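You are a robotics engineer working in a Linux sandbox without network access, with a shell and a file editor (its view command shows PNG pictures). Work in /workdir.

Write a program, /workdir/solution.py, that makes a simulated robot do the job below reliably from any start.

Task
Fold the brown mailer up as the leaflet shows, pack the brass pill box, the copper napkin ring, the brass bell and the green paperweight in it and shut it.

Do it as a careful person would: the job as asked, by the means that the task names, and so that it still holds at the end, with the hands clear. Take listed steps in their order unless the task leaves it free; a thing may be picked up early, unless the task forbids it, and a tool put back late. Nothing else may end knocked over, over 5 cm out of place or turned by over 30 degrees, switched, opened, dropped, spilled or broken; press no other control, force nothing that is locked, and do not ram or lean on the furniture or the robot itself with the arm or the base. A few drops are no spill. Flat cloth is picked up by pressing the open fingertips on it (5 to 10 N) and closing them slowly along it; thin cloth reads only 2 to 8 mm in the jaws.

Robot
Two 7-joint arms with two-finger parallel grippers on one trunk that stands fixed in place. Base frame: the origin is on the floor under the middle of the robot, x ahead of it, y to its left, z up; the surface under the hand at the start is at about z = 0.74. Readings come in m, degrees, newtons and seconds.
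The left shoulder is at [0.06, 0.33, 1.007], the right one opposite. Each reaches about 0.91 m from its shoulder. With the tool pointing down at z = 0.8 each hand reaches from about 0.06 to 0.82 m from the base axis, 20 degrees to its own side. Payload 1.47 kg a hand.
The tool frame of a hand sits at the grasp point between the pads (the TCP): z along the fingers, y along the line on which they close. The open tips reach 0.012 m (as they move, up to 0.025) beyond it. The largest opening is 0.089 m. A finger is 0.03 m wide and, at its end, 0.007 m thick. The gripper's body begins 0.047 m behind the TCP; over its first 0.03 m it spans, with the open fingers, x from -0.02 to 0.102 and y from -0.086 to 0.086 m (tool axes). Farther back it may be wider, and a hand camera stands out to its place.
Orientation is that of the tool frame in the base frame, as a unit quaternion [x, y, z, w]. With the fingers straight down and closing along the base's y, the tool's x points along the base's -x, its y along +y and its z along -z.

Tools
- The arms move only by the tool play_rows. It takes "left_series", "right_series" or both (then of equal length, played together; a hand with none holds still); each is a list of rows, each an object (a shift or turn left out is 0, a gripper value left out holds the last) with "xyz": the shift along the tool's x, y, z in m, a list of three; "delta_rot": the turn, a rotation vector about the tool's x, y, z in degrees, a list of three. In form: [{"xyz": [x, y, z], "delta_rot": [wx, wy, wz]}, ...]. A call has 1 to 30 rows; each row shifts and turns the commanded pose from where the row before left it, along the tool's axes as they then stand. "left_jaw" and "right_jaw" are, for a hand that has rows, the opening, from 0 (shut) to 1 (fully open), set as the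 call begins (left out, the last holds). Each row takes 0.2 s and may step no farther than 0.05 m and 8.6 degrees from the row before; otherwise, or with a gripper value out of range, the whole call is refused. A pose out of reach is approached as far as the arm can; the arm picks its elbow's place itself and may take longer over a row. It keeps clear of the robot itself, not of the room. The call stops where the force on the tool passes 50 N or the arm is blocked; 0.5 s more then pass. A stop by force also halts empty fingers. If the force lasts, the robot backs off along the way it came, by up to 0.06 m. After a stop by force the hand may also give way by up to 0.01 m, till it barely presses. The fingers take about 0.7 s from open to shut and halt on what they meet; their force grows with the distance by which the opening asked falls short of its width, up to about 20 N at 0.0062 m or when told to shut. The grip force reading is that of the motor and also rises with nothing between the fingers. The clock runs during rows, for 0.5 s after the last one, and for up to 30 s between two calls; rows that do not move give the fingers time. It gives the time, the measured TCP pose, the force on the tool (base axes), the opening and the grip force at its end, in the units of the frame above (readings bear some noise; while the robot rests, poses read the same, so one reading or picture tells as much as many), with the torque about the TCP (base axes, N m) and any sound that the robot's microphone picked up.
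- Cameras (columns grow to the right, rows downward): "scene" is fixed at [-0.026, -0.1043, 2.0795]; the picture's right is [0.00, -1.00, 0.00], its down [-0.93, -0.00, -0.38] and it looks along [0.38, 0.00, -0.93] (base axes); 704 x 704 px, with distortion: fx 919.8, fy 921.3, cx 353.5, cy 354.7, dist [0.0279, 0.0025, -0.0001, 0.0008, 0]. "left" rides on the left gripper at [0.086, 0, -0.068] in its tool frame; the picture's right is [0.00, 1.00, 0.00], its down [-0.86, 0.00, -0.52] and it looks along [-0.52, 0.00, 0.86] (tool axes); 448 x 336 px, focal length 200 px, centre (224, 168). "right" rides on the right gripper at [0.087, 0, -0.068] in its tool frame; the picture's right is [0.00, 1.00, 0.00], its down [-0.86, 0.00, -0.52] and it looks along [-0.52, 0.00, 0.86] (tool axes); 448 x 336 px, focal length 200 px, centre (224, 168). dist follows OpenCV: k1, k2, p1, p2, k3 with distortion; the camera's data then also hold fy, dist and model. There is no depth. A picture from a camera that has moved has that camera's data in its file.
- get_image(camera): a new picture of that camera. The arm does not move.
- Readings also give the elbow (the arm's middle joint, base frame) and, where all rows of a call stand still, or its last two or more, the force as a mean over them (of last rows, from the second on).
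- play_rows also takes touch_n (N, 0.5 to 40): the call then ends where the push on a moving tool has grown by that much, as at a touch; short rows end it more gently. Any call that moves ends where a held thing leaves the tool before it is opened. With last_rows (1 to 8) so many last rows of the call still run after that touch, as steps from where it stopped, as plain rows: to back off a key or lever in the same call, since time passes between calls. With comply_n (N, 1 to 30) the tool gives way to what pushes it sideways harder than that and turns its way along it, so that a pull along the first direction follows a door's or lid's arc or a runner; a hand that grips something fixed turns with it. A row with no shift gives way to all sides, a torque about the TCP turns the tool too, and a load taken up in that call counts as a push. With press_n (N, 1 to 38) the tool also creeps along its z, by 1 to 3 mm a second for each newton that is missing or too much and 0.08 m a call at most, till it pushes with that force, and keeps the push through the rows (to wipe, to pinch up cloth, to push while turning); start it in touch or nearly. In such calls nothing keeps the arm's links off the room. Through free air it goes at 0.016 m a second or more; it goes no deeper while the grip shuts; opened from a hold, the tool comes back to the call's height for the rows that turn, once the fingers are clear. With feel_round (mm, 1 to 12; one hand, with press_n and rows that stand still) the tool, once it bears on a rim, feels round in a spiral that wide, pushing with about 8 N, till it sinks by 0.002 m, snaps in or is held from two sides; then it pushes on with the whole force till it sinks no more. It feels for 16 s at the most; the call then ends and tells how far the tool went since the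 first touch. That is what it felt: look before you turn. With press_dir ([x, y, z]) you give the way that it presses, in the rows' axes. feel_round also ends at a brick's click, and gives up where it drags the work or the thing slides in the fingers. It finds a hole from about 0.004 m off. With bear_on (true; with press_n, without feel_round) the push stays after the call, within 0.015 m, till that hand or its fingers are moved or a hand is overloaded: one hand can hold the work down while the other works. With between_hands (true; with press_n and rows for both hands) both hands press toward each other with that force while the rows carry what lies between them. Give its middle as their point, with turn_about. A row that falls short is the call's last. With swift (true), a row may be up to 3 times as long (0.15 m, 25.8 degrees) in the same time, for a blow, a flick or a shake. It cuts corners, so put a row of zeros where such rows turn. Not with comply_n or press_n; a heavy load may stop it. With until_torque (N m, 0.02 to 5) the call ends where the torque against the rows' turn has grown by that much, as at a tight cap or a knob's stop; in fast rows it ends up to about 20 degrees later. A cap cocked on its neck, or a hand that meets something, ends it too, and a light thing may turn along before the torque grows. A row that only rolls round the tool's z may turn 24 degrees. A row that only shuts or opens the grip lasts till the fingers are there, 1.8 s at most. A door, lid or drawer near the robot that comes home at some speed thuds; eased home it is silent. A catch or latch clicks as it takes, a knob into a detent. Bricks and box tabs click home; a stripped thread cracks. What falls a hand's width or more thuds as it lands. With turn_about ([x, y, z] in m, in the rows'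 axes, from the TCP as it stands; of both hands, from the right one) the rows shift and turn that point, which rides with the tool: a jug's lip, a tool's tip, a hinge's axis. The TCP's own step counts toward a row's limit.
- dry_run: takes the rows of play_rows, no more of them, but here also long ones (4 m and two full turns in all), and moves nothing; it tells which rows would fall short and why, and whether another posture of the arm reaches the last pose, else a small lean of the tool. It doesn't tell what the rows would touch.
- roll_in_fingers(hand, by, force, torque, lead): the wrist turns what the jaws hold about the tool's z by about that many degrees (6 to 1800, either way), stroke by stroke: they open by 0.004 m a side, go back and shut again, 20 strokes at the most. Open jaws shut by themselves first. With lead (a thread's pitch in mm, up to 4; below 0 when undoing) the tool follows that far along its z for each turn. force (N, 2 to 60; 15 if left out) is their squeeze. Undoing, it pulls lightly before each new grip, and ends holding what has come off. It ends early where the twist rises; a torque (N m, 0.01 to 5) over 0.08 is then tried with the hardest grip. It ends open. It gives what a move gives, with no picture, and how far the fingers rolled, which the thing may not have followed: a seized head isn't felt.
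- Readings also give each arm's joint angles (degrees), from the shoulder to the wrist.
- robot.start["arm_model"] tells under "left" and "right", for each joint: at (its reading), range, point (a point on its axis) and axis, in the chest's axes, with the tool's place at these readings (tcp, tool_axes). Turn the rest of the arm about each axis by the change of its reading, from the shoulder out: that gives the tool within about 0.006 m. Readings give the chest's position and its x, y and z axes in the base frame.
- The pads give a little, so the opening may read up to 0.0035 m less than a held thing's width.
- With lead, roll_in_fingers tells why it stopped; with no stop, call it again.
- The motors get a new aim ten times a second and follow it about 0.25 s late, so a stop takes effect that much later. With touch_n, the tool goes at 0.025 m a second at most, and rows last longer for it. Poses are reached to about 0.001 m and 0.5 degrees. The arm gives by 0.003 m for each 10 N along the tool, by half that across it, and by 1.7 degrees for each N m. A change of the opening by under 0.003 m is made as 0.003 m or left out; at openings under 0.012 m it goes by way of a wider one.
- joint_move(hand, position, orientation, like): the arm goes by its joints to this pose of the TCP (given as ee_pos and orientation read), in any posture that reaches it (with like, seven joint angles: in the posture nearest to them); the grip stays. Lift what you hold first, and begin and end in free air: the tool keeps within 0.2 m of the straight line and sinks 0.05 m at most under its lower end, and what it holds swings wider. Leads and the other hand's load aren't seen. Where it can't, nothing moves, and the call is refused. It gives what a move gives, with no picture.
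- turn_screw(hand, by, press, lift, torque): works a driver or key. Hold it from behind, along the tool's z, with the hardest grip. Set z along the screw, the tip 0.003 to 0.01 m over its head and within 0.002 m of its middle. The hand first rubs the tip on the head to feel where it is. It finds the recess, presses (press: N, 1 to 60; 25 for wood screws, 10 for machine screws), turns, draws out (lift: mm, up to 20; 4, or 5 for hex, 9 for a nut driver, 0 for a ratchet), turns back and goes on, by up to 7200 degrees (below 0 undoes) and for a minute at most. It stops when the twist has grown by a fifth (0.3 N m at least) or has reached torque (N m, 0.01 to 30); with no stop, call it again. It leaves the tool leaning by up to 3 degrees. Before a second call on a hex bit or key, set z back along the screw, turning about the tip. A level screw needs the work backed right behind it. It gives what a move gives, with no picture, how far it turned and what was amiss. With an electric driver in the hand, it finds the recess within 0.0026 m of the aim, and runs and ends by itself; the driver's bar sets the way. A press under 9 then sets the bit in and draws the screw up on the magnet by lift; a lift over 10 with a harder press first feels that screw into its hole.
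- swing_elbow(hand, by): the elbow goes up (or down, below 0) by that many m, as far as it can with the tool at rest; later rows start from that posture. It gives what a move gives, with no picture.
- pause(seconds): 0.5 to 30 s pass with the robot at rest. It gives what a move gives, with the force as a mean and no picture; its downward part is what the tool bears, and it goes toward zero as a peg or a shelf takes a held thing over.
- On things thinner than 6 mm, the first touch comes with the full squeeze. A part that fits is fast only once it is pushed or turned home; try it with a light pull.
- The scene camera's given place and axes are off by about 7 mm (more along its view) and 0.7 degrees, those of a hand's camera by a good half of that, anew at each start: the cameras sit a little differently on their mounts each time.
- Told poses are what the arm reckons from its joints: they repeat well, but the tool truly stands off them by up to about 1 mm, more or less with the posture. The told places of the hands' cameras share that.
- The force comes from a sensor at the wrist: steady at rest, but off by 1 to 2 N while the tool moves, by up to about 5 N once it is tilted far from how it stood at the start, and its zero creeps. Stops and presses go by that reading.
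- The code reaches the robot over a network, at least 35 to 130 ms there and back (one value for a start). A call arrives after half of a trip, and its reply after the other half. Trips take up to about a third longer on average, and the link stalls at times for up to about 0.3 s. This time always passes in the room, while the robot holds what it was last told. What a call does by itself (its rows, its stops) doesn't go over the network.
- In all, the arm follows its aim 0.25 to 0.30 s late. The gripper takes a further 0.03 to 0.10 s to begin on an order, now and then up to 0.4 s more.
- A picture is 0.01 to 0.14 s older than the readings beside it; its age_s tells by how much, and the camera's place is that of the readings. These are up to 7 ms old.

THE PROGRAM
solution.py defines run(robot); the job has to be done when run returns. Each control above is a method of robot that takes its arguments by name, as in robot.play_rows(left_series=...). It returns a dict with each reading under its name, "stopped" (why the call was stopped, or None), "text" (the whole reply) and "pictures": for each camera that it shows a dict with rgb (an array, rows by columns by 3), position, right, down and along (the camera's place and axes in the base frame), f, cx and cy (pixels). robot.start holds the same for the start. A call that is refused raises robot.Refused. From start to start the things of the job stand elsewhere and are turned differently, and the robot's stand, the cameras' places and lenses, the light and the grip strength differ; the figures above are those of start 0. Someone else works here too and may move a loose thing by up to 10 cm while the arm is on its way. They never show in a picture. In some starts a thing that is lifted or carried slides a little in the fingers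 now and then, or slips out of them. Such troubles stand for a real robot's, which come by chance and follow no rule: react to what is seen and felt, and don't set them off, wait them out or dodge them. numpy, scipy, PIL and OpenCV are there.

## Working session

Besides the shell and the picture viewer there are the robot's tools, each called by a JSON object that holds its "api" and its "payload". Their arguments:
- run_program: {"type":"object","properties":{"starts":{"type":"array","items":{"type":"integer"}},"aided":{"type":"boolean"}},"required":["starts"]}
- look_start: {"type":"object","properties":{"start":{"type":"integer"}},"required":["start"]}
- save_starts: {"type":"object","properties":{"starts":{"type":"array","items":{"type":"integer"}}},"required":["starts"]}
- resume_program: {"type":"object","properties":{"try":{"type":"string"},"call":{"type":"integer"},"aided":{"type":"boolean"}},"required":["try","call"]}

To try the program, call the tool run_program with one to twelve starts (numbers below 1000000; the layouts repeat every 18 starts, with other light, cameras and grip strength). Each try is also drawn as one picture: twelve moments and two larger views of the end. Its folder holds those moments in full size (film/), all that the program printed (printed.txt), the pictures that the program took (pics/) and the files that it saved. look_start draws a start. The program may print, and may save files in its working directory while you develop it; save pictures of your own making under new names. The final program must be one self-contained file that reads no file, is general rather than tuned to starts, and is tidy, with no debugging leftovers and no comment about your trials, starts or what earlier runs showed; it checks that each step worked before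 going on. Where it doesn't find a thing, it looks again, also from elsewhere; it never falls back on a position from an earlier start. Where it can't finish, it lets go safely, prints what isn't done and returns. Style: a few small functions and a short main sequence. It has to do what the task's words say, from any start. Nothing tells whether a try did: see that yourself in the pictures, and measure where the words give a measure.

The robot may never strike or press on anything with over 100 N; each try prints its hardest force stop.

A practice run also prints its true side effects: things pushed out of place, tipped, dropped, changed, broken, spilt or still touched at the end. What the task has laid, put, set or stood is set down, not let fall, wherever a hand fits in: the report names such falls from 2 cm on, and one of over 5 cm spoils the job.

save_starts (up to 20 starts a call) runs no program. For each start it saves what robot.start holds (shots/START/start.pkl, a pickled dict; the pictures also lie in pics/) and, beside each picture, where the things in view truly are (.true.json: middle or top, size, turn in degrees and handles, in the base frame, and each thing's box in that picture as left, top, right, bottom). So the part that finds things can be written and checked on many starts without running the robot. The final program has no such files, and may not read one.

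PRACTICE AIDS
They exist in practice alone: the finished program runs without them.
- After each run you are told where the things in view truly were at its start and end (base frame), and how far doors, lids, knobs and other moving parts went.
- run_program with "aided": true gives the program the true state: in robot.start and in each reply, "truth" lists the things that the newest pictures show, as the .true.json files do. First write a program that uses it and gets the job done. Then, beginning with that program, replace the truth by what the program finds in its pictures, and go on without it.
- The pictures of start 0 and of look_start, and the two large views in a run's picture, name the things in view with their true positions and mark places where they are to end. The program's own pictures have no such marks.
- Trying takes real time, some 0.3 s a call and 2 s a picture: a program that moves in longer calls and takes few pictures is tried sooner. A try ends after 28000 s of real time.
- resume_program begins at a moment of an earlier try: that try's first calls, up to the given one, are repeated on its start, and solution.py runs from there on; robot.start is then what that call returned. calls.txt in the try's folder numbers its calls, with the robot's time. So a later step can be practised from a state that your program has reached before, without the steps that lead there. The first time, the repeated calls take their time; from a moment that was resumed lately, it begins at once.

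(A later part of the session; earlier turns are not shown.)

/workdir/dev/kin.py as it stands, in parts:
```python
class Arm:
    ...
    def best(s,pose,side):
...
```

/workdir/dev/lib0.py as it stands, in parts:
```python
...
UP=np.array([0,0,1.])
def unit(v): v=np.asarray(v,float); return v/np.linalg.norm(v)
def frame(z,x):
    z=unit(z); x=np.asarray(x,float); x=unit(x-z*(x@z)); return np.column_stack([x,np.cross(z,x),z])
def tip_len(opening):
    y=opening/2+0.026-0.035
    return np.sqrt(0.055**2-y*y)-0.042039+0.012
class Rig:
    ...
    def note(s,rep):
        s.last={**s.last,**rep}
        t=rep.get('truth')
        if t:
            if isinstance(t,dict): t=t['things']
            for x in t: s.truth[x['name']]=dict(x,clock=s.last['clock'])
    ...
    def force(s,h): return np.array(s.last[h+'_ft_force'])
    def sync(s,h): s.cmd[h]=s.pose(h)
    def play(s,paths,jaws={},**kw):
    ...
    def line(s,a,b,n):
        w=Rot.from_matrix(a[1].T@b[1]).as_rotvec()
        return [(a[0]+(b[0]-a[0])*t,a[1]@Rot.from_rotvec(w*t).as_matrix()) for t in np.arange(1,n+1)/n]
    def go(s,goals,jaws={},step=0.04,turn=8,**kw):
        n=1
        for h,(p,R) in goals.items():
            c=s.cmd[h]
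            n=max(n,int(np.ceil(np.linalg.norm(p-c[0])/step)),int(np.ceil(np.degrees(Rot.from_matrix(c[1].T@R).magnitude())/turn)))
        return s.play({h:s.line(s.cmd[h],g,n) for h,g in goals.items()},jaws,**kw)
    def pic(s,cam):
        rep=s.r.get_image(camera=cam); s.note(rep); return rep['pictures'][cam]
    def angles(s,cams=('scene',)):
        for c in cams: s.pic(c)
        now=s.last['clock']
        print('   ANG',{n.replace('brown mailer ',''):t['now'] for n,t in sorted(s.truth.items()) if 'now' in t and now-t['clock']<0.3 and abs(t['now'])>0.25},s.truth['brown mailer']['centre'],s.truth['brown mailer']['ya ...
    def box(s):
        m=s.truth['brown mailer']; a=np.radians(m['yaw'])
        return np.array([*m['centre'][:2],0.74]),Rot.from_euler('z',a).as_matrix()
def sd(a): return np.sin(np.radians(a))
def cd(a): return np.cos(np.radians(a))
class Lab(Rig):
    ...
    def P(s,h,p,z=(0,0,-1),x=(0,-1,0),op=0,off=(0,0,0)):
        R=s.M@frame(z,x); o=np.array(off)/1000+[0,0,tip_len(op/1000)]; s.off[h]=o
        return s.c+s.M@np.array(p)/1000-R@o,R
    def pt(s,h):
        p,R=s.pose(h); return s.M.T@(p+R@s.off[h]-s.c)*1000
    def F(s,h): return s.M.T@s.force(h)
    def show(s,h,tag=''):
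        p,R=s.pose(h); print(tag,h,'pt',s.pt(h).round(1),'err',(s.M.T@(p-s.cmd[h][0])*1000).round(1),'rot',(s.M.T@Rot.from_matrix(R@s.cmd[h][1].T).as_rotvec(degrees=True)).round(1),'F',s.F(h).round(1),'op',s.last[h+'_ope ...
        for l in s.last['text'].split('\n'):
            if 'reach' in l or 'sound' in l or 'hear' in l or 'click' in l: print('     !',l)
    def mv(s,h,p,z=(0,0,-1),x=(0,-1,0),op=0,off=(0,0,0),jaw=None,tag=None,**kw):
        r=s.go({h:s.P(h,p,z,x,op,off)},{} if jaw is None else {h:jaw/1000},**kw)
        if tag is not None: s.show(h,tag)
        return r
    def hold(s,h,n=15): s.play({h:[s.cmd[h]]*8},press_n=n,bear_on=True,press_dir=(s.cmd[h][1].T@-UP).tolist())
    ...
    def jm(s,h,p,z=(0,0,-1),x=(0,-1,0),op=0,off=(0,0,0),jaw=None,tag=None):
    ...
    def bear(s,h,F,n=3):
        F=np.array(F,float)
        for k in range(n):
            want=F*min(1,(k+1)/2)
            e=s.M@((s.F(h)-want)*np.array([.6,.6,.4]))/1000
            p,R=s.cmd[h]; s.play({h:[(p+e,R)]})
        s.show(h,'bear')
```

{"api": "run_program", "payload": {"starts": [7], "aided": true}}

```text
start 7: the program ran to its end; ended at 63 s after 58 calls; force stops 0; side effects: none; picture: runs/014_start7/film.png
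truly, at the start (base frame, m): brown mailer middle [0.412, 0.024, 0.741], turned -91.0 degrees; brass pill box middle [0.402, 0.344, 0.751], turned -30.0 degrees; brown mailer inside top [0.416, 0.024, 0.743], turned -91.0 degrees; copper napkin ring middle [0.633, 0.324, 0.753], turned 86.0 degrees; brass bell middle [0.414, -0.265, 0.756], turned -72.0 degrees; green paperweight middle [0.666, -0.212, 0.749], turned 12.0 degrees; brown mailer right inner wall middle [0.408, -0.162, 0.741], turned to 0.0 degrees (shut 90.0, open 0.0); brown mailer right wall top middle [0.409, -0.131, 0.741], turned to 0.0 degrees (shut 90.0, open 0.0); brown mailer right outer wall middle [0.41, -0.098, 0.741], turned to -0.0 degrees (shut 90.0, open 0.0); brown mailer right back ear middle [0.496, -0.093, 0.741], turned to 0.0 degrees (shut 90.0, open 0.0); brown mailer right front ear middle [0.323, -0.09, 0.741], turned to -0.0 degrees (shut 90.0, open 0.0); brown mailer right lid wing middle [0.586, -0.082, 0.741], turned to 0.0 degrees (shut 90.0, open 0.0); brown mailer back wall middle [0.5, 0.023, 0.741], turned to -0.0 degrees (shut 90.0, open 0.0); brown mailer front wall middle [0.324, 0.026, 0.741], turned to 0.0 degrees (shut 90.0, open 0.0); brown mailer left inner wall middle [0.415, 0.211, 0.741], turned to 0.0 degrees (shut 90.0, open 0.0); brown mailer lid middle [0.586, 0.021, 0.741], turned to -0.0 degrees (shut 90.0, open 0.0)
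truly, at the end (base frame, m): brown mailer middle [0.466, 0.026, 0.742], turned -89.0 degrees; brass pill box middle [0.402, 0.344, 0.751], turned -30.0 degrees; brown mailer inside top [0.47, 0.026, 0.743], turned -89.0 degrees; copper napkin ring middle [0.633, 0.324, 0.753], turned 86.0 degrees; brass bell middle [0.414, -0.265, 0.756], turned -72.0 degrees; green paperweight middle [0.666, -0.212, 0.749], turned 12.0 degrees; brown mailer front wall middle [0.378, 0.024, 0.742], turned to 0.1 degrees (shut 90.0, open 0.0); brown mailer right front ear middle [0.382, -0.092, 0.742], turned to 0.0 degrees (shut 90.0, open 0.0); brown mailer back wall middle [0.554, 0.028, 0.741], turned to -0.0 degrees (shut 90.0, open 0.0); brown mailer right back ear middle [0.555, -0.088, 0.742], turned to 0.0 degrees (shut 90.0, open 0.0); brown mailer right outer wall middle [0.469, -0.097, 0.742], turned to 0.0 degrees (shut 90.0, open 0.0); brown mailer left front ear middle [0.376, 0.14, 0.742], turned to 0.0 degrees (shut 90.0, open 0.0); brown mailer right wall top middle [0.47, -0.129, 0.742], turned to 0.0 degrees (shut 90.0, open 0.0); brown mailer lid middle [0.64, 0.03, 0.742], turned to 0.1 degrees (shut 90.0, open 0.0); brown mailer left back ear middle [0.55, 0.144, 0.742], turned to 0.0 degrees (shut 90.0, open 0.0); brown mailer left outer wall middle [0.463, 0.148, 0.742], turned to 0.0 degrees (shut 90.0, open 0.0)
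truly, parts that move: brown mailer right inner wall turns from 90 (shut) to 0 (open) degrees: 0 at the start, 0 to 0 on the way, 0 at the end; brown mailer right wall top turns from 90 (shut) to 0 (open) degrees: 0 at the start, 0 to 0 on the way, 0 at the end; brown mailer right outer wall turns from 90 (shut) to 0 (open) degrees: -0 at the start, -0 to -0 on the way, 0 at the end; brown mailer right back ear turns from 90 (shut) to 0 (open) degrees: 0 at the start, 0 to 0 on the way, 0 at the end; brown mailer right front ear turns from 90 (shut) to 0 (open) degrees: -0 at the start, -0 to -0 on the way, 0 at the end; brown mailer right lid wing turns from 90 (shut) to 0 (open) degrees: 0 at the start, 0 to 0 on the way, 0 at the end; brown mailer back wall turns from 90 (shut) to 0 (open) degrees: -0 at the start, -0 to -0 on the way, -0 at the end; brown mailer front wall turns from 90 (shut) to 0 (open) degrees: 0 at the start, 0 to 0.3 on the way, 0.1 at the end
.4  0.1] op 0.0888 t 21.3
-113 [  30.2 -114.8    0.1] [-0.6 -3.   3. ] L [20.3 35.5  5.1] [-0.3  0.4  3.3]
-110 [  30.4 -112.2   -0.2] [ 1.  -3.6  2.6] L [20.4 35.9  5.3] [-1.3  0.4  4.9]
-107 [  30.1 -109.2   -0. ] [ 0.7 -4.   2. ] L [20.3 35.9  5.2] [-0.   1.7  3.1]
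-107 [  30.1 -109.2   -0. ] [ 0.8 -3.8  2.4] L [20.4 35.9  5.1] [-0.2  1.6  3.1]
-104 [  30.7 -106.4   -0. ] [ 0.4 -4.3  2.6] L [20.4 35.8  5.3] [-0.2  1.8  2.9]
-101 [  30.1 -103.6   -0. ] [ 0.9 -4.2  2.3] L [20.5 35.8  5.3] [-0.6  1.2  4.1]
-101 [  30.2 -103.1   -0. ] [-0.  -3.6  2. ] L [20.4 35.6  5.1] [-0.1  1.4  3.3]
-95 [ 30.7 -97.4   0.1] [ 0.2 -4.   2.3] L [20.5 35.7  5.2] [-0.   1.7  2.9]
   ANG {} [0.43, 0.024, 0.742] -90.0 0
bear left pt [23.4 40.6  5.9] err [ 5.9 10.3 24.7] rot [ 1.5 -1.6 -0. ] F [-0.2 -1.4 19.8] op 0.0 t 34.9
table right pt [  30.2 -120.1    0.1] err [ 0.2 -0.1  0. ] rot [ 0.1 -0.  -0. ] F [ 0.1 -0.1  0.2] op 0.0888 t 37.7
-113 [  29.9 -114.1   -0.2] [ 1.  -2.6  2.7] L [23.4 41.6  7.2] [0.2 0.9 2.2]
-110 [  30.4 -111.7    0.1] [ 0.2 -3.2  1.8] L [23.5 41.4  7.3] [0.1 1.2 2.3]
-107 [  30.3 -109.    -0. ] [ 0.3 -3.7  2.2] L [23.4 41.3  7.3] [-0.2  1.2  3.9]
-107 [  30.4 -108.6    0.1] [ 0.4 -3.3  2.4] L [23.3 41.2  7. ] [0.  1.3 2.6]
-104 [  30.1 -106.7   -0.2] [ 0.2 -3.7  2.2] L [23.3 41.3  7.2] [-0.1  1.1  3.3]
-101 [  29.9 -103.1   -0.1] [ 0.8 -3.8  2.1] L [23.3 41.3  7.2] [-0.3  1.3  2.3]
-101 [  29.9 -102.9   -0. ] [ 0.1 -3.8  2.1] L [23.4 41.2  7. ] [0.  1.4 2.4]
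-95 [ 30.4 -97.1   0.1] [ 0.4 -4.6  2. ] L [23.5 41.2  7.2] [0.  1.5 3. ]
   ANG {'front wall': 0.3} [0.448, 0.025, 0.742] -89.0 0
bear left pt [27.1 46.8  8. ] err [ 6.9 12.3 36. ] rot [ 1.6 -1.9  0. ] F [-3.5 -6.1 19.6] op 0.0 t 51.7
table right pt [  30.3 -120.3    0.1] err [ 0.2 -0.3  0. ] rot [ 0.1 -0.   0.1] F [ 0.7 -0.   0.8] op 0.0888 t 54.6
-113 [  30.1 -114.3   -0.1] [ 0.9 -2.4  2.8] L [27.  47.1  8.4] [-0.3  0.3  1.7]
-110 [  30.5 -112.5    0. ] [ 0.4 -3.4  1.5] L [27.  47.2  8.8] [0.1 1.6 1.9]
-107 [  29.7 -109.8    0.1] [ 0.4 -3.8  1.8] L [27.1 46.8  9. ] [0.  1.1 2.7]
-107 [  29.7 -109.4    0. ] [ 0.5 -3.5  1.7] L [27.1 46.7  8.8] [0.  1.  2.8]
-104 [  30.  -106.3   -0.1] [ 0.7 -3.8  2. ] L [27.1 46.9  9. ] [0.  1.  2.8]
-101 [  30.  -103.2   -0. ] [ 0.2 -4.2  2.3] L [27.1 46.9  8.9] [0.1 1.3 3. ]
-101 [  30.  -103.1   -0. ] [ 0.2 -4.2  2.2] L [27.1 46.9  8.8] [0.2 1.5 2.8]
-95 [ 29.7 -97.1   0.2] [ 1.1 -4.3  2.4] L [27.1 46.9  8.9] [0.1 1.3 2.8]
   ANG {} [0.466, 0.026, 0.742] -89.0 0
```

```bash
cd /workdir; cat > dev/e11.py <<'E'
def run(robot):
    g=Lab(robot)
    L=dict(z=unit((sd(30),0,-cd(30))),x=(0,1,0))
    g.jm('left',(-10,25,40),**L,jaw=0)
    def sh(t): print(t,g.pt('left').round(1),g.F('left').round(1),[l for l in g.last['text'].split('\n') if not re.match('(clock|left_|right_|chest|left joints|right joints)',l)])
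    for d in (4,7,12):
        g.mv('left',(-10,25,8),**L)
        g.mv('left',(-10,25,4.5-d),**L,step=.004); sh(d)
        g.play({'left':[g.cmd['left']]}); sh('zero')
        g.play({'left':[g.cmd['left']],'right':[g.cmd['right']]}); sh('both')
        g.play({'right':[g.cmd['right']]}); sh('other')
        g.mv('left',(-10,25,30),**L); sh('up')
        g.jm('left',(-10,25,40),**L)
    g.mv('left',(-10,25,-5),**L,touch_n=3)
    g.hold('left',25); sh('hold')
    g.play({'right':[g.cmd['right']]}); sh('other')
    p,R=g.cmd['left']; f=g.force('left'); f[2]=0
    g.play({'left':[(p+f*.0009,R)]*3},press_n=25,bear_on=True,press_dir=(R.T@-UP).tolist()); sh('trim')
    g.play({'right':[g.cmd['right']]}); sh('other')
    g.play({'left':[g.cmd['left']]}); sh('zero')
    g.mv('left',(-10,25,30),**L); sh('up')
E
cat dev/lib0.py dev/kin.py dev/e11.py > solution.py
```

```text
(no output)
```

{"api": "run_program", "payload": {"starts": [7], "aided": true}}

```text
start 7: the program ran to its end; ended at 32 s after 30 calls; force stops 0; side effects: none; picture: runs/015_start7/film.png
truly, at the start (base frame, m): brown mailer middle [0.412, 0.024, 0.741], turned -91.0 degrees; brass pill box middle [0.402, 0.344, 0.751], turned -30.0 degrees; brown mailer inside top [0.416, 0.024, 0.743], turned -91.0 degrees; copper napkin ring middle [0.633, 0.324, 0.753], turned 86.0 degrees; brass bell middle [0.414, -0.265, 0.756], turned -72.0 degrees; green paperweight middle [0.666, -0.212, 0.749], turned 12.0 degrees; brown mailer right inner wall middle [0.408, -0.162, 0.741], turned to 0.0 degrees (shut 90.0, open 0.0); brown mailer right wall top middle [0.409, -0.131, 0.741], turned to 0.0 degrees (shut 90.0, open 0.0); brown mailer right outer wall middle [0.41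, -0.098, 0.741], turned to -0.0 degrees (shut 90.0, open 0.0); brown mailer right back ear middle [0.496, -0.093, 0.741], turned to 0.0 degrees (shut 90.0, open 0.0); brown mailer right front ear middle [0.323, -0.09, 0.741], turned to -0.0 degrees (shut 90.0, open 0.0); brown mailer right lid wing middle [0.586, -0.082, 0.741], turned to 0.0 degrees (shut 90.0, open 0.0); brown mailer back wall middle [0.5, 0.023, 0.741], turned to -0.0 degrees (shut 90.0, open 0.0); brown mailer front wall middle [0.324, 0.026, 0.741], turned to 0.0 degrees (shut 90.0, open 0.0); brown mailer left inner wall middle [0.415, 0.211, 0.741], turned to 0.0 degrees (shut 90.0, open 0.0); brown mailer lid middle [0.586, 0.021, 0.741], turned to -0.0 degrees (shut 90.0, open 0.0)
truly, at the end (base frame, m): brown mailer middle [0.412, 0.025, 0.742], turned -91.0 degrees; brass pill box middle [0.402, 0.344, 0.751], turned -30.0 degrees; brown mailer inside top [0.416, 0.024, 0.743], turned -91.0 degrees; copper napkin ring middle [0.633, 0.324, 0.753], turned 86.0 degrees; brass bell middle [0.414, -0.265, 0.756], turned -72.0 degrees; green paperweight middle [0.666, -0.212, 0.749], turned 12.0 degrees; brown mailer back wall middle [0.5, 0.023, 0.742], turned to -0.0 degrees (shut 90.0, open 0.0); brown mailer left outer wall middle [0.415, 0.147, 0.742], turned to 0.0 degrees (shut 90.0, open 0.0); brown mailer left back ear middle [0.501, 0.139, 0.742], turned to 0.0 degrees (shut 90.0, open 0.0); brown mailer front wall middle [0.324, 0.026, 0.742], turned to 0.0 degrees (shut 90.0, open 0.0); brown mailer left wall top middle [0.415, 0.179, 0.742], turned to -0.0 degrees (shut 90.0, open 0.0); brown mailer right outer wall middle [0.41, -0.098, 0.742], turned to 0.0 degrees (shut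 90.0, open 0.0); brown mailer left front ear middle [0.328, 0.142, 0.742], turned to 0.0 degrees (shut 90.0, open 0.0); brown mailer right back ear middle [0.496, -0.093, 0.742], turned to 0.0 degrees (shut 90.0, open 0.0); brown mailer lid middle [0.587, 0.021, 0.741], turned to 0.0 degrees (shut 90.0, open 0.0); brown mailer left inner wall middle [0.416, 0.211, 0.742], turned to -0.0 degrees (shut 90.0, open 0.0)
truly, parts that move: brown mailer right inner wall turns from 90 (shut) to 0 (open) degrees: 0 at the start, 0 to 0 on the way, 0 at the end; brown mailer right wall top turns from 90 (shut) to 0 (open) degrees: 0 at the start, 0 to 0 on the way, 0 at the end; brown mailer right outer wall turns from 90 (shut) to 0 (open) degrees: -0 at the start, -0 to -0 on the way, 0 at the end; brown mailer right back ear turns from 90 (shut) to 0 (open) degrees: 0 at the start, 0 to 0 on the way, 0 at the end; brown mailer right front ear turns from 90 (shut) to 0 (open) degrees: -0 at the start, -0 to -0 on the way, -0 at the end; brown mailer right lid wing turns from 90 (shut) to 0 (open) degrees: 0 at the start, 0 to 0 on the way, 0 at the end; brown mailer back wall turns from 90 (shut) to 0 (open) degrees: -0 at the start, -0 to -0 on the way, -0 at the end; brown mailer front wall turns from 90 (shut) to 0 (open) degrees: 0 at the start, 0 to 0 on the way, 0 at the end
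jm left [ 48.  13. -18. 135.  65.  33. -26.] [49.4, 13.6, -18.9, 135.1, 65.6, 33.2, -26.3] 
4 [-9.9 25.   4.4] [-2.2 -3.3  8.6] []
zero [-9.8 25.   4.4] [-2.3 -3.2  8.7] []
both [-9.8 25.   4.4] [-2.3 -3.1  8.6] []
other [-9.8 25.   4.4] [-2.3 -3.2  8.5] []
up [-9.8 24.7 29.5] [0.2 0.  0.3] []
jm left [ 48.  13. -18. 135.  65.  33. -26.] [48.7, 13.4, -18.1, 135.2, 65.3, 32.9, -26.1] 
7 [-9.8 25.6  4. ] [-2.4 -4.2 13.5] []
zero [-9.8 25.6  4. ] [-2.3 -4.1 13.3] []
both [-9.8 25.6  4. ] [-2.4 -4.1 13.4] []
other [-9.8 25.6  4. ] [-2.2 -4.  13.4] []
up [-10.8  24.9  29.6] [-0.1 -0.1 -0.1] []
jm left [ 48.  13. -18. 135.  65.  33. -26.] [47.8, 13.4, -17.2, 135.3, 65.3, 32.7, -26.2] 
12 [-8.9 26.   3.6] [-4.1 -7.4 23.8] []
zero [-8.9 26.1  3.6] [-4.2 -7.4 23.9] []
both [-8.9 26.1  3.6] [-4.  -7.4 23.8] []
other [-8.9 26.1  3.6] [-4.  -7.3 23.8] []
up [-10.   24.8  29.3] [ 0.4 -0.1 -0.1] []
jm left [ 48.  13. -18. 135.  65.  33. -26.] [46.8, 13.3, -16.2, 135.3, 65.0, 32.5, -26.0] 
hold [-10.2  25.8   3.7] [-5.1 -7.7 24.6] []
other [-10.2  25.8   3.7] [-5.2 -7.4 24.7] []
trim [-10.2  25.7   3.8] [ 2.4  2.1 22.8] []
other [-10.2  25.7   3.8] [ 1.7  1.1 25.3] []
zero [-10.2  25.7   3.8] [ 1.8  1.1 25.6] []
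up [-9.8 24.6 13. ] [-0.1  0.2 -0.3] []
```

```bash
cd /workdir; cat > dev/e9.py <<'E'
def run(robot):
    g=Lab(robot)
    L=dict(z=unit((sd(30),0,-cd(30))),x=(0,1,0))
    g.jm('left',(-10,25,80),**L,jaw=0)
    t=3.5
    A=dict(z=unit((-0.0,sd(t),-cd(t))),x=(1,0,0),op=88.8,off=(0,44.4,0))
    u=40
    g.jm('right',(u,-125,80),**A,jaw=88.8)
    g.mv('right',(u,-122,10),**A)
    g.mv('right',(u,-122,-5),**A,touch_n=2,step=0.002,tag='table')
    w=g.pt('right')[2]-1
    g.mv('left',(-10,25,5),**L)
    g.bear('left',(0,0,32),3)
    g.play({'right':[g.P('right',(u,-59-r*cd(a),w+r*sd(a)),**A) for a,r in ((0,56),(0,44))]}); g.show('right')
    g.angles(('right',))
    g.play({'right':[g.P('right',(u,-59-r*cd(a),w+r*sd(a)),**A) for a,r in ((15,43),(35,43),(55,44),(70,45))]}); g.show('right')
    g.angles(('right',))
    g.mv('right',(u,-122,70),**A,tag='back')
    g.angles(('right',))
    robot.pause(seconds=10)
    g.angles(('right',))
    def arc(a,r=45):
        t=max(0,25-a*0.4)
        return g.P('right',(60,-59-r*cd(a),r*sd(a)),z=unit((-sd(25),sd(t),-cd(t))),x=(1,0,0),off=(0,-4,0))
    g.mv('right',(u,-125,90),**A,jaw=0)
    g.go({'right':arc(40,110)}); g.go({'right':arc(10,80)}); g.go({'right':arc(15)}); g.show('right')
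    a0=15
    for a1 in(45,60,75,90,15,90,120,20,120,150,30):
        g.play({'right':[arc(a) for a in np.linspace(a0,a1,2+abs(a1-a0)//8)[1:]]}); a0=a1
        F=g.F('right'); p=g.pt('right'); print(a1,p.round(1),F.round(1),'torque',round(((p[1]+59)*F[2]-p[2]*F[1])/1000,3))
        g.angles(('right',))
    robot.pause(seconds=20)
    g.angles(('right','scene'))
E
cat dev/lib0.py dev/kin.py dev/e9.py > solution.py
```

```text
(no output)
```

{"api": "run_program", "payload": {"starts": [9], "aided": true}}

```text
start 9: the program ran to its end; ended at 82 s after 47 calls; force stops 0; side effects: order box is still touched; picture: runs/016_start9/film.png
truly, at the start (base frame, m): brown mailer middle [0.503, 0.032, 0.741], turned -90.0 degrees; brass pill box middle [0.368, 0.261, 0.751], turned -66.0 degrees; brown mailer inside top [0.507, 0.032, 0.743], turned -90.0 degrees; copper napkin ring middle [0.635, 0.288, 0.753], turned 90.0 degrees; brass bell middle [0.603, -0.317, 0.756], turned -58.0 degrees; green paperweight middle [0.495, -0.286, 0.749], turned -23.0 degrees; brown mailer right front ear middle [0.417, -0.085, 0.741], turned to -0.0 degrees (shut 90.0, open 0.0); brown mailer right inner wall middle [0.504, -0.155, 0.741], turned to 0.0 degrees (shut 90.0, open 0.0); brown mailer right wall top middle [0.504, -0.123, 0.741], turned to 0.0 degrees (shut 90.0, open 0.0); brown mailer right outer wall middle [0.504, -0.091, 0.741], turned to -0.0 degrees (shut 90.0, open 0.0); brown mailer left front ear middle [0.416, 0.147, 0.741], turned to -0.0 degrees (shut 90.0, open 0.0); brown mailer left wall top middle [0.502, 0.186, 0.741], turned to 0.0 degrees (shut 90.0, open 0.0); brown mailer right back ear middle [0.591, -0.084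, 0.741], turned to 0.0 degrees (shut 90.0, open 0.0); brown mailer left inner wall middle [0.502, 0.218, 0.741], turned to 0.0 degrees (shut 90.0, open 0.0); brown mailer left outer wall middle [0.502, 0.154, 0.741], turned to -0.0 degrees (shut 90.0, open 0.0); brown mailer front wall middle [0.415, 0.031, 0.741], turned to 0.0 degrees (shut 90.0, open 0.0)
truly, at the end (base frame, m): brown mailer middle [0.513, 0.032, 0.741], turned -87.0 degrees; brass pill box middle [0.368, 0.261, 0.751], turned -66.0 degrees; brown mailer inside top [0.517, 0.032, 0.743], turned -87.0 degrees; copper napkin ring middle [0.635, 0.288, 0.753], turned 90.0 degrees; brass bell middle [0.603, -0.317, 0.756], turned -58.0 degrees; green paperweight middle [0.495, -0.286, 0.749], turned -23.0 degrees; brown mailer back wall middle [0.601, 0.036, 0.742], turned to 0.0 degrees (shut 90.0, open 0.0); brown mailer right front ear middle [0.449, -0.087, 0.767], turned to -1.1 degrees (shut 90.0, open 0.0); brown mailer front wall middle [0.444, 0.029, 0.769], turned to 70.8 degrees (shut 90.0, open 0.0); brown mailer left outer wall middle [0.507, 0.155, 0.742], turned to 0.0 degrees (shut 90.0, open 0.0); brown mailer left back ear middle [0.594, 0.152, 0.742], turned to 0.1 degrees (shut 90.0, open 0.0); brown mailer left front ear middle [0.439, 0.145, 0.767], turned to -1.1 degrees (shut 90.0, open 0.0); brown mailer left wall top middle [0.506, 0.187, 0.742], turned to -0.0 degrees (shut 90.0, open 0.0); brown mailer right outer wall middle [0.518, -0.09, 0.742], turned to 0.0 degrees (shut 90.0, open 0.0); brown mailer right back ear middle [0.605, -0.08, 0.742], turned to 0.1 degrees (shut 90.0, open 0.0); brown mailer right wall top middle [0.52, -0.123, 0.742], turned to 0.0 degrees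 (shut 90.0, open 0.0)
truly, parts that move: brown mailer right front ear turns from 90 (shut) to 0 (open) degrees: -0 at the start, -8.6 to -0 on the way, -1.1 at the end; brown mailer right inner wall turns from 90 (shut) to 0 (open) degrees: 0 at the start, 0 to 0 on the way, 0 at the end; brown mailer right wall top turns from 90 (shut) to 0 (open) degrees: 0 at the start, 0 to 0 on the way, 0 at the end; brown mailer right outer wall turns from 90 (shut) to 0 (open) degrees: -0 at the start, -0 to 0.1 on the way, 0 at the end; brown mailer left front ear turns from 90 (shut) to 0 (open) degrees: -0 at the start, -8.6 to -0 on the way, -1.1 at the end; brown mailer left wall top turns from 90 (shut) to 0 (open) degrees: 0 at the start, 0 to 0 on the way, -0 at the end; brown mailer right back ear turns from 90 (shut) to 0 (open) degrees: 0 at the start, 0 to 0.1 on the way, 0.1 at the end; brown mailer left inner wall turns from 90 (shut) to 0 (open) degrees: 0 at the start, 0 to 0 on the way, 0 at the end
t [ 39.  19. -17. 119.  53.  43. -17.] [34.6, 19.2, -12.5, 119.1, 51.5, 41.9, -16.3] 
jm right [ 63.  13. -21. 126.   3.  39. 130.] [63.8, 12.8, -21.6, 126.5, 3.3, 39.0, 130.3] 
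table right pt [  40.4 -121.9    0.7] err [0.4 0.1 0. ] rot [-0.1  0.  -0. ] F [-0.3 -0.4  0.3] op 0.0888 t 15.5
bear left pt [-10.   25.9   3.6] err [ 1.9  5.6 16.4] rot [ 0.8 -0.9 -0.2] F [-1.2 -1.5 25.8] op 0.0 t 18.8
 right pt [  39.6 -111.5    0.4] err [-0.9 -8.2 -0.3] rot [-1.2 -0.2  0.6] F [  2.5 -13.4   7. ] op 0.0893 t 19.8
   ANG {} [0.507, 0.032, 0.741] -89.0 0
 right pt [ 40.6 -81.5  46.7] err [-0.3 -6.7  3.5] rot [-1.6 -0.2  1.1] F [  5.4 -14.4  13.6] op 0.0893 t 21.2
   ANG {'front wall': 52.2} [0.513, 0.032, 0.741] -88.0 0
back right pt [  39.9 -122.3   69.6] err [-0.  -0.3 -0.3] rot [ 0.1  0.  -0.1] F [-0.4  0.   0.4] op 0.0888 t 22.4
   ANG {'front wall': 22.0} [0.513, 0.032, 0.741] -88.0 0
   ANG {'front wall': 22.0} [0.513, 0.032, 0.741] -88.0 0
 right pt [  59.5 -104.3   10.9] err [-0.5 -1.7 -0.6] rot [-0.4 -0.1  0.2] F [-0.1 -4.3  0.7] op 0.0 t 37.8
45 [ 59.2 -93.6  30.8] [-1.  -6.   0.9] torque 0.154
   ANG {'front wall': 48.0} [0.513, 0.032, 0.741] -87.0 0
60 [ 58.8 -84.8  39.2] [-1.  -6.4  3.4] torque 0.163
   ANG {'front wall': 60.6} [0.513, 0.032, 0.741] -87.0 0
75 [ 58.8 -73.1  43.5] [-2.1 -4.2  1. ] torque 0.168
   ANG {'front wall': 73.7} [0.513, 0.032, 0.741] -87.0 0
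90 [ 59.2 -61.   44.9] [-1.7 -3.8  1.2] torque 0.168
   ANG {'front wall': 85.9} [0.513, 0.032, 0.741] -87.0 0
15 [  60.2 -102.2   11.9] [-0.8 -0.6 -0.2] torque 0.016
   ANG {'front wall': 41.4} [0.513, 0.032, 0.741] -87.0 0
90 [ 59.1 -60.4  45.3] [-1.6 -3.3  1.9] torque 0.147
   ANG {'front wall': 86.5} [0.513, 0.032, 0.741] -87.0 0
120 [ 59.5 -37.7  40.5] [-1.  -3.1  3. ] torque 0.189
   ANG {'front wall': 112.9} [0.513, 0.032, 0.741] -87.0 0
20 [  60.5 -100.2   16.1] [-0.7 -0.5  0.5] torque -0.013
   ANG {'front wall': 55.9} [0.513, 0.032, 0.741] -87.0 0
120 [ 59.7 -36.6  40.6] [-1.2 -3.2  1.9] torque 0.172
   ANG {'front wall': 113.9} [0.513, 0.032, 0.741] -87.0 0
150 [ 59.1 -20.2  29. ] [-0.1 -7.  12.3] torque 0.68
   ANG {'front wall': 139.7, 'left front ear': -8.6, 'right front ear': -8.6} [0.513, 0.032, 0.741] -87.0 0
30 [ 59.1 -98.4  22.9] [-1.1 -0.3  0.6] torque -0.017
   ANG {'front wall': 70.8, 'left front ear': -1.1, 'right front ear': -1.1} [0.513, 0.032, 0.741] -87.0 0
   ANG {'front wall': 70.8, 'left front ear': -1.1, 'right front ear': -1.1} [0.513, 0.032, 0.741] -87.0 0
```

```bash
cd /workdir
cat > dev/lab2.py <<'E'
CAM={'out':(1,0,0),'in':(-1,0,0),'front':(0,-1,0),'back':(0,1,0)}
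class H:
    def __init__(s,g,name):
        s.g=g; s.n=name; s.s=1 if name=='right' else -1; s.m=np.array([s.s,1,1]); s.o=np.zeros(3)
        s.kw=dict(out=0,back=0,cam='front',op=0,at=(0,0))
        if 'arm_model' in g.r.start: s.arm=Arm(g.r.start['arm_model'][name],np.array(g.r.start['chest position']))
    def set(s,**kw): s.kw={**dict(out=0,back=0,cam='front',op=0,at=(0,0)),**kw}; return s
    def P(s,u,v,w,**kw):
        k={**s.kw,**kw}; g=s.g
        z=-np.array([np.tan(np.radians(k['out'])),np.tan(np.radians(k['back'])),1])
        cam=CAM[k['cam']] if isinstance(k['cam'],str) else (cd(k['cam']),sd(k['cam']),0)
        R=g.M@frame(z*s.m,np.array(cam)*s.m)
        s.o=np.array([k['at'][0]/1000,s.s*k['at'][1]/1000,tip_len(k['op']/1000)])
        return g.c+g.M@(np.array([u,v,w])*s.m)/1000-R@s.o,R
    def pt(s):
        p,R=s.g.pose(s.n); return s.g.M.T@(p+R@s.o-s.g.c)*1000*s.m
    def F(s): return s.g.M.T@s.g.force(s.n)*s.m
    def show(s,tag=''):
        L=s.g.last
        print(tag,s.n[0],s.pt().round(1),'F',s.F().round(1),'op',round(L[s.n+'_opening']*1000,1),'t',L['clock'])
    def warn(s):
        for l in s.g.last['text'].split('\n'):
            if not re.match('(clock|left_|right_|chest|left joints|right joints|stop)',l): print('     !',l[-150:])
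    def path(s,poses,step=40,jaw=None,tag=None,turn=8,**kw):
        g=s.g; rows=[]; c=g.cmd[s.n]
        for p in poses:
            n=max(1,int(np.ceil(np.linalg.norm(p[0]-c[0])*1000/step)),int(np.ceil(np.degrees(Rot.from_matrix(c[1].T@p[1]).magnitude())/turn)))
            rows+=g.line(c,p,n); c=p
        r=g.play({s.n:rows},{} if jaw is None else {s.n:jaw/1000},**kw); s.warn()
        if 'out of reach' in g.last['text']: g.sync(s.n)
        if tag is not None: s.show(tag)
        return r
    def mv(s,u,v,w,step=40,jaw=None,tag=None,touch_n=None,**kw):
        return s.path([s.P(u,v,w,**kw)],step,jaw,tag,**({'touch_n':touch_n} if touch_n else {}))
    def jm(s,u,v,w,**kw):
        pose=s.P(u,v,w,**kw); q=s.arm.best(pose,0); g=s.g
        rep=g.r.joint_move(hand=s.n,position=pose[0].tolist(),orientation=Rot.from_matrix(pose[1]).as_quat().tolist(),like=np.degrees(q).tolist())
        g.note(rep); g.cmd[s.n]=pose
        if rep['stopped']: print('jm',rep['stopped']); g.sync(s.n)
    def shift(s,du,dv,dw,**kw):
        p,R=s.g.cmd[s.n]; return s.path([(p+s.g.M@(np.array([du,dv,dw])*s.m)/1000,R)],**kw)
    def jaw(s,op,n=3,tag=None):
        s.g.play({s.n:[s.g.cmd[s.n]]*n},{s.n:op/1000}); s.warn()
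        if tag is not None: s.show(tag)
    def hold(s,u,v,N=35,top=40):
        s.path([s.P(u,v,top),s.P(u,v,12),s.P(u,v,6),s.P(u,v,1)]); s.held=(u,v)
        for want in (N*.7,N,N):
            s.shift(*((s.F()-(0,0,want))*(.7,.7,.45)))
        s.show('hold')
    def release(s,top=40):
        s.path([s.P(*s.held,6),s.P(*s.held,top)],step=15)
class G(Rig):
    def __init__(s,robot):
        super().__init__(robot)
        if 'brown mailer' not in s.truth:
            for c in('left','right','scene'): s.pic(c)
        s.c,s.M=s.box(); s.L=H(s,'left'); s.R=H(s,'right')
    def look(s,*cams):
        s.angles(cams or ('left','right')); s.c,s.M=s.box()
E
cat > dev/steps.py <<'E'
def front_wall(g,A,B):
    A.set(out=15,cam='out').jm(40,40,90); A.jaw(0)
    B.set(cam='front',at=(-15,0),back=1,out=5).jm(25,-122,80); B.jaw(0)
    A.hold(0,42,38)
    B.mv(25,-122,8); B.mv(25,-121,-1.5,tag='table')
    B.mv(25,-105,-1.5,step=8,tag='edge')
    B.path([B.P(25,-59-r*cd(a),r*sd(a)) for a,r in ((12,46),(25,46),(40,47),(55,48))],tag='lift')
    g.look(B.n)
    B.path([B.P(25,-100,50),B.P(25,-125,45),B.P(25,-125,10)],tag='back')
    g.look(B.n)
    B.path([B.P(25,-100,12),B.P(25,-80,25)]+[B.P(25,-59-44*cd(a)-2*sd(a),1.5+44*sd(a)-2*cd(a),back=-10,out=10) for a in(90,105,120)],step=12,tag='120')
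    g.look(B.n)
    for a in (126,132,138):
        B.mv(25,-59-44*cd(a)-2*sd(a),1.5+44*sd(a)-2*cd(a),back=-10,out=10,tag=a); g.look(B.n)
    B.path([B.P(25,-60,48),B.P(25,-95,50),B.P(25,-100,90)],step=20)
    g.look(B.n)
    A.release()
def wing(g,A,B):
    B.set(cam='out',at=(-15,0),out=-1).jm(140,188,100)
    A.set(out=15,cam='out'); A.hold(20,180,30)
    B.mv(136,188,8); B.mv(135,188,-1.5,tag='table')
    B.mv(122,188,-1.5,step=8,tag='edge')
    B.path([B.P(82+r*cd(a),188,r*sd(a)) for a,r in ((12,40),(25,40),(40,41),(52,42))],tag='lift')
    g.look(B.n)
    B.path([B.P(120,188,45),B.P(145,188,45)],tag='back')
    g.look(B.n)
    A.release()
E
cat > dev/e12.py <<'E'
def run(robot):
    g=G(robot)
    front_wall(g,g.R,g.L)
    wing(g,g.R,g.L)
E
cat > dev/mk.sh <<'E'
cat dev/lib0.py dev/kin.py dev/lab2.py dev/steps.py dev/$1.py > solution.py
E
sh dev/mk.sh e12
```

```text
(no output)
```

{"api": "run_program", "payload": {"starts": [17], "aided": true}}

```text
start 17: the program ran to its end; ended at 47 s after 39 calls; force stops 1, the hardest at 50 N; side effects: none; picture: runs/017_start17/film.png
truly, at the start (base frame, m): brown mailer middle [0.475, -0.036, 0.741], turned -85.0 degrees; brass pill box middle [0.407, 0.306, 0.751], turned 72.0 degrees; brown mailer inside top [0.479, -0.036, 0.743], turned -85.0 degrees; copper napkin ring middle [0.607, 0.298, 0.753], turned 92.0 degrees; brass bell middle [0.394, -0.298, 0.756], turned -61.0 degrees; green paperweight middle [0.634, -0.183, 0.749], turned 23.0 degrees; brown mailer left inner wall middle [0.459, 0.15, 0.741], turned to 0.0 degrees (shut 90.0, open 0.0); brown mailer left wall top middle [0.461, 0.118, 0.741], turned to 0.0 degrees (shut 90.0, open 0.0); brown mailer left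 outer wall middle [0.464, 0.086, 0.741], turned to -0.0 degrees (shut 90.0, open 0.0); brown mailer left back ear middle [0.551, 0.087, 0.741], turned to 0.0 degrees (shut 90.0, open 0.0); brown mailer left front ear middle [0.378, 0.072, 0.741], turned to -0.0 degrees (shut 90.0, open 0.0); brown mailer right front ear middle [0.398, -0.16, 0.741], turned to -0.0 degrees (shut 90.0, open 0.0); brown mailer right wall top middle [0.488, -0.191, 0.741], turned to 0.0 degrees (shut 90.0, open 0.0); brown mailer right inner wall middle [0.491, -0.222, 0.741], turned to 0.0 degrees (shut 90.0, open 0.0); brown mailer right outer wall middle [0.485, -0.159, 0.741], turned to -0.0 degrees (shut 90.0, open 0.0); brown mailer left lid wing middle [0.641, 0.082, 0.741], turned to 0.0 degrees (shut 90.0, open 0.0)
truly, at the end (base frame, m): brown mailer middle [0.481, -0.036, 0.742], turned -86.0 degrees; brass pill box middle [0.407, 0.306, 0.751], turned 72.0 degrees; brown mailer inside top [0.485, -0.036, 0.743], turned -86.0 degrees; copper napkin ring middle [0.607, 0.298, 0.753], turned 92.0 degrees; brass bell middle [0.394, -0.298, 0.756], turned -61.0 degrees; brown mailer left lid wing middle [0.65, 0.077, 0.748], turned to 18.1 degrees (shut 90.0, open 0.0); brown mailer lid middle [0.656, -0.025, 0.741], turned to 0.0 degrees (shut 90.0, open 0.0); brown mailer tuck flap middle [0.738, -0.019, 0.742], turned to 0.1 degrees (shut 90.0, open 0.0); brown mailer right lid wing middle [0.664, -0.128, 0.742], turned to 0.0 degrees (shut 90.0, open 0.0); brown mailer left back ear middle [0.56, 0.085, 0.742], turned to 0.0 degrees (shut 90.0, open 0.0); brown mailer back wall middle [0.569, -0.03, 0.742], turned to -0.0 degrees (shut 90.0, open 0.0); brown mailer right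 back ear middle [0.576, -0.146, 0.742], turned to 0.1 degrees (shut 90.0, open 0.0); brown mailer left wall top middle [0.471, 0.118, 0.742], turned to -0.0 degrees (shut 90.0, open 0.0); brown mailer left inner wall middle [0.469, 0.15, 0.742], turned to -0.0 degrees (shut 90.0, open 0.0); brown mailer left outer wall middle [0.473, 0.086, 0.742], turned to 0.0 degrees (shut 90.0, open 0.0); brown mailer right outer wall middle [0.489, -0.158, 0.742], turned to 0.0 degrees (shut 90.0, open 0.0)
truly, parts that move: brown mailer left inner wall turns from 90 (shut) to 0 (open) degrees: 0 at the start, 0 to 0 on the way, -0 at the end; brown mailer left wall top turns from 90 (shut) to 0 (open) degrees: 0 at the start, 0 to 0 on the way, -0 at the end; brown mailer left outer wall turns from 90 (shut) to 0 (open) degrees: -0 at the start, -0 to -0 on the way, 0 at the end; brown mailer left back ear turns from 90 (shut) to 0 (open) degrees: 0 at the start, 0 to 0 on the way, 0 at the end; brown mailer left front ear turns from 90 (shut) to 0 (open) degrees: -0 at the start, -0 to -0 on the way, 0 at the end; brown mailer right front ear turns from 90 (shut) to 0 (open) degrees: -0 at the start, -0 to -0 on the way, 0 at the end; brown mailer right wall top turns from 90 (shut) to 0 (open) degrees: 0 at the start, 0 to 0 on the way, -0 at the end; brown mailer right inner wall turns from 90 (shut) to 0 (open) degrees: 0 at the start, 0 to 0 on the way, 0 at the end
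hold r [-0.5 43.2  6.5] F [ 0.5 -1.1 32.5] op 0.0 t 15.9
table l [  25.4 -121.3    0.5] F [ 2.3 -1.3  5.5] op 0.0 t 17.7
edge l [  24.2 -116.4    0.6] F [  3.4 -18.2  11.4] op 0.0 t 18.7
   stopped: stopped in row 4 (right hand): the force on the tool passed its limit at 50 N (the reading
lift l [  26.1 -109.8   15.2] F [-0.5  1.   1.7] op 0.0 t 19.9
   ANG {} [0.48, -0.035, 0.741] -86.0 0
back l [  26.  -125.2    9.5] F [-0.1  0.2 -0.1] op 0.0 t 21.2
   ANG {} [0.48, -0.035, 0.741] -86.0 0
120 l [ 25.7 -39.5  40.2] F [-0.1  0.1  0. ] op 0.0 t 23.6
   ANG {} [0.48, -0.035, 0.741] -86.0 0
126 l [ 25.  -35.9  38. ] F [-0.1 -0.  -0.1] op 0.0 t 24.4
   ANG {} [0.48, -0.035, 0.741] -86.0 0
132 l [ 25.  -31.4  34.9] F [ 0.3 -0.1 -0.2] op 0.0 t 25.3
   ANG {} [0.48, -0.035, 0.741] -86.0 0
138 l [ 24.5 -28.2  32.7] F [ 0.1  0.1 -0.1] op 0.0 t 26.1
   ANG {} [0.48, -0.035, 0.741] -86.0 0
   ANG {} [0.48, -0.035, 0.741] -86.0 0
hold r [ 16.2 196.    6.7] F [ 1.9 -7.  18.7] op 0.0 t 39.8
table l [135.  187.9   0.3] F [ 0.7 -0.9  3.2] op 0.0 t 42.0
edge l [129.6 189.2   0.2] F [ 9.2 -2.2  5.2] op 0.0 t 43.0
lift l [115.2 189.6  35. ] F [ 8.2 -1.4  5.2] op 0.0 t 44.3
   ANG {'left lid wing': 44.7} [0.483, -0.036, 0.742] -86.0 0
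back l [145.3 187.9  45.6] F [0.1 0.1 0.1] op 0.0 t 45.5
   ANG {'left lid wing': 18.1} [0.483, -0.036, 0.742] -86.0 0
```

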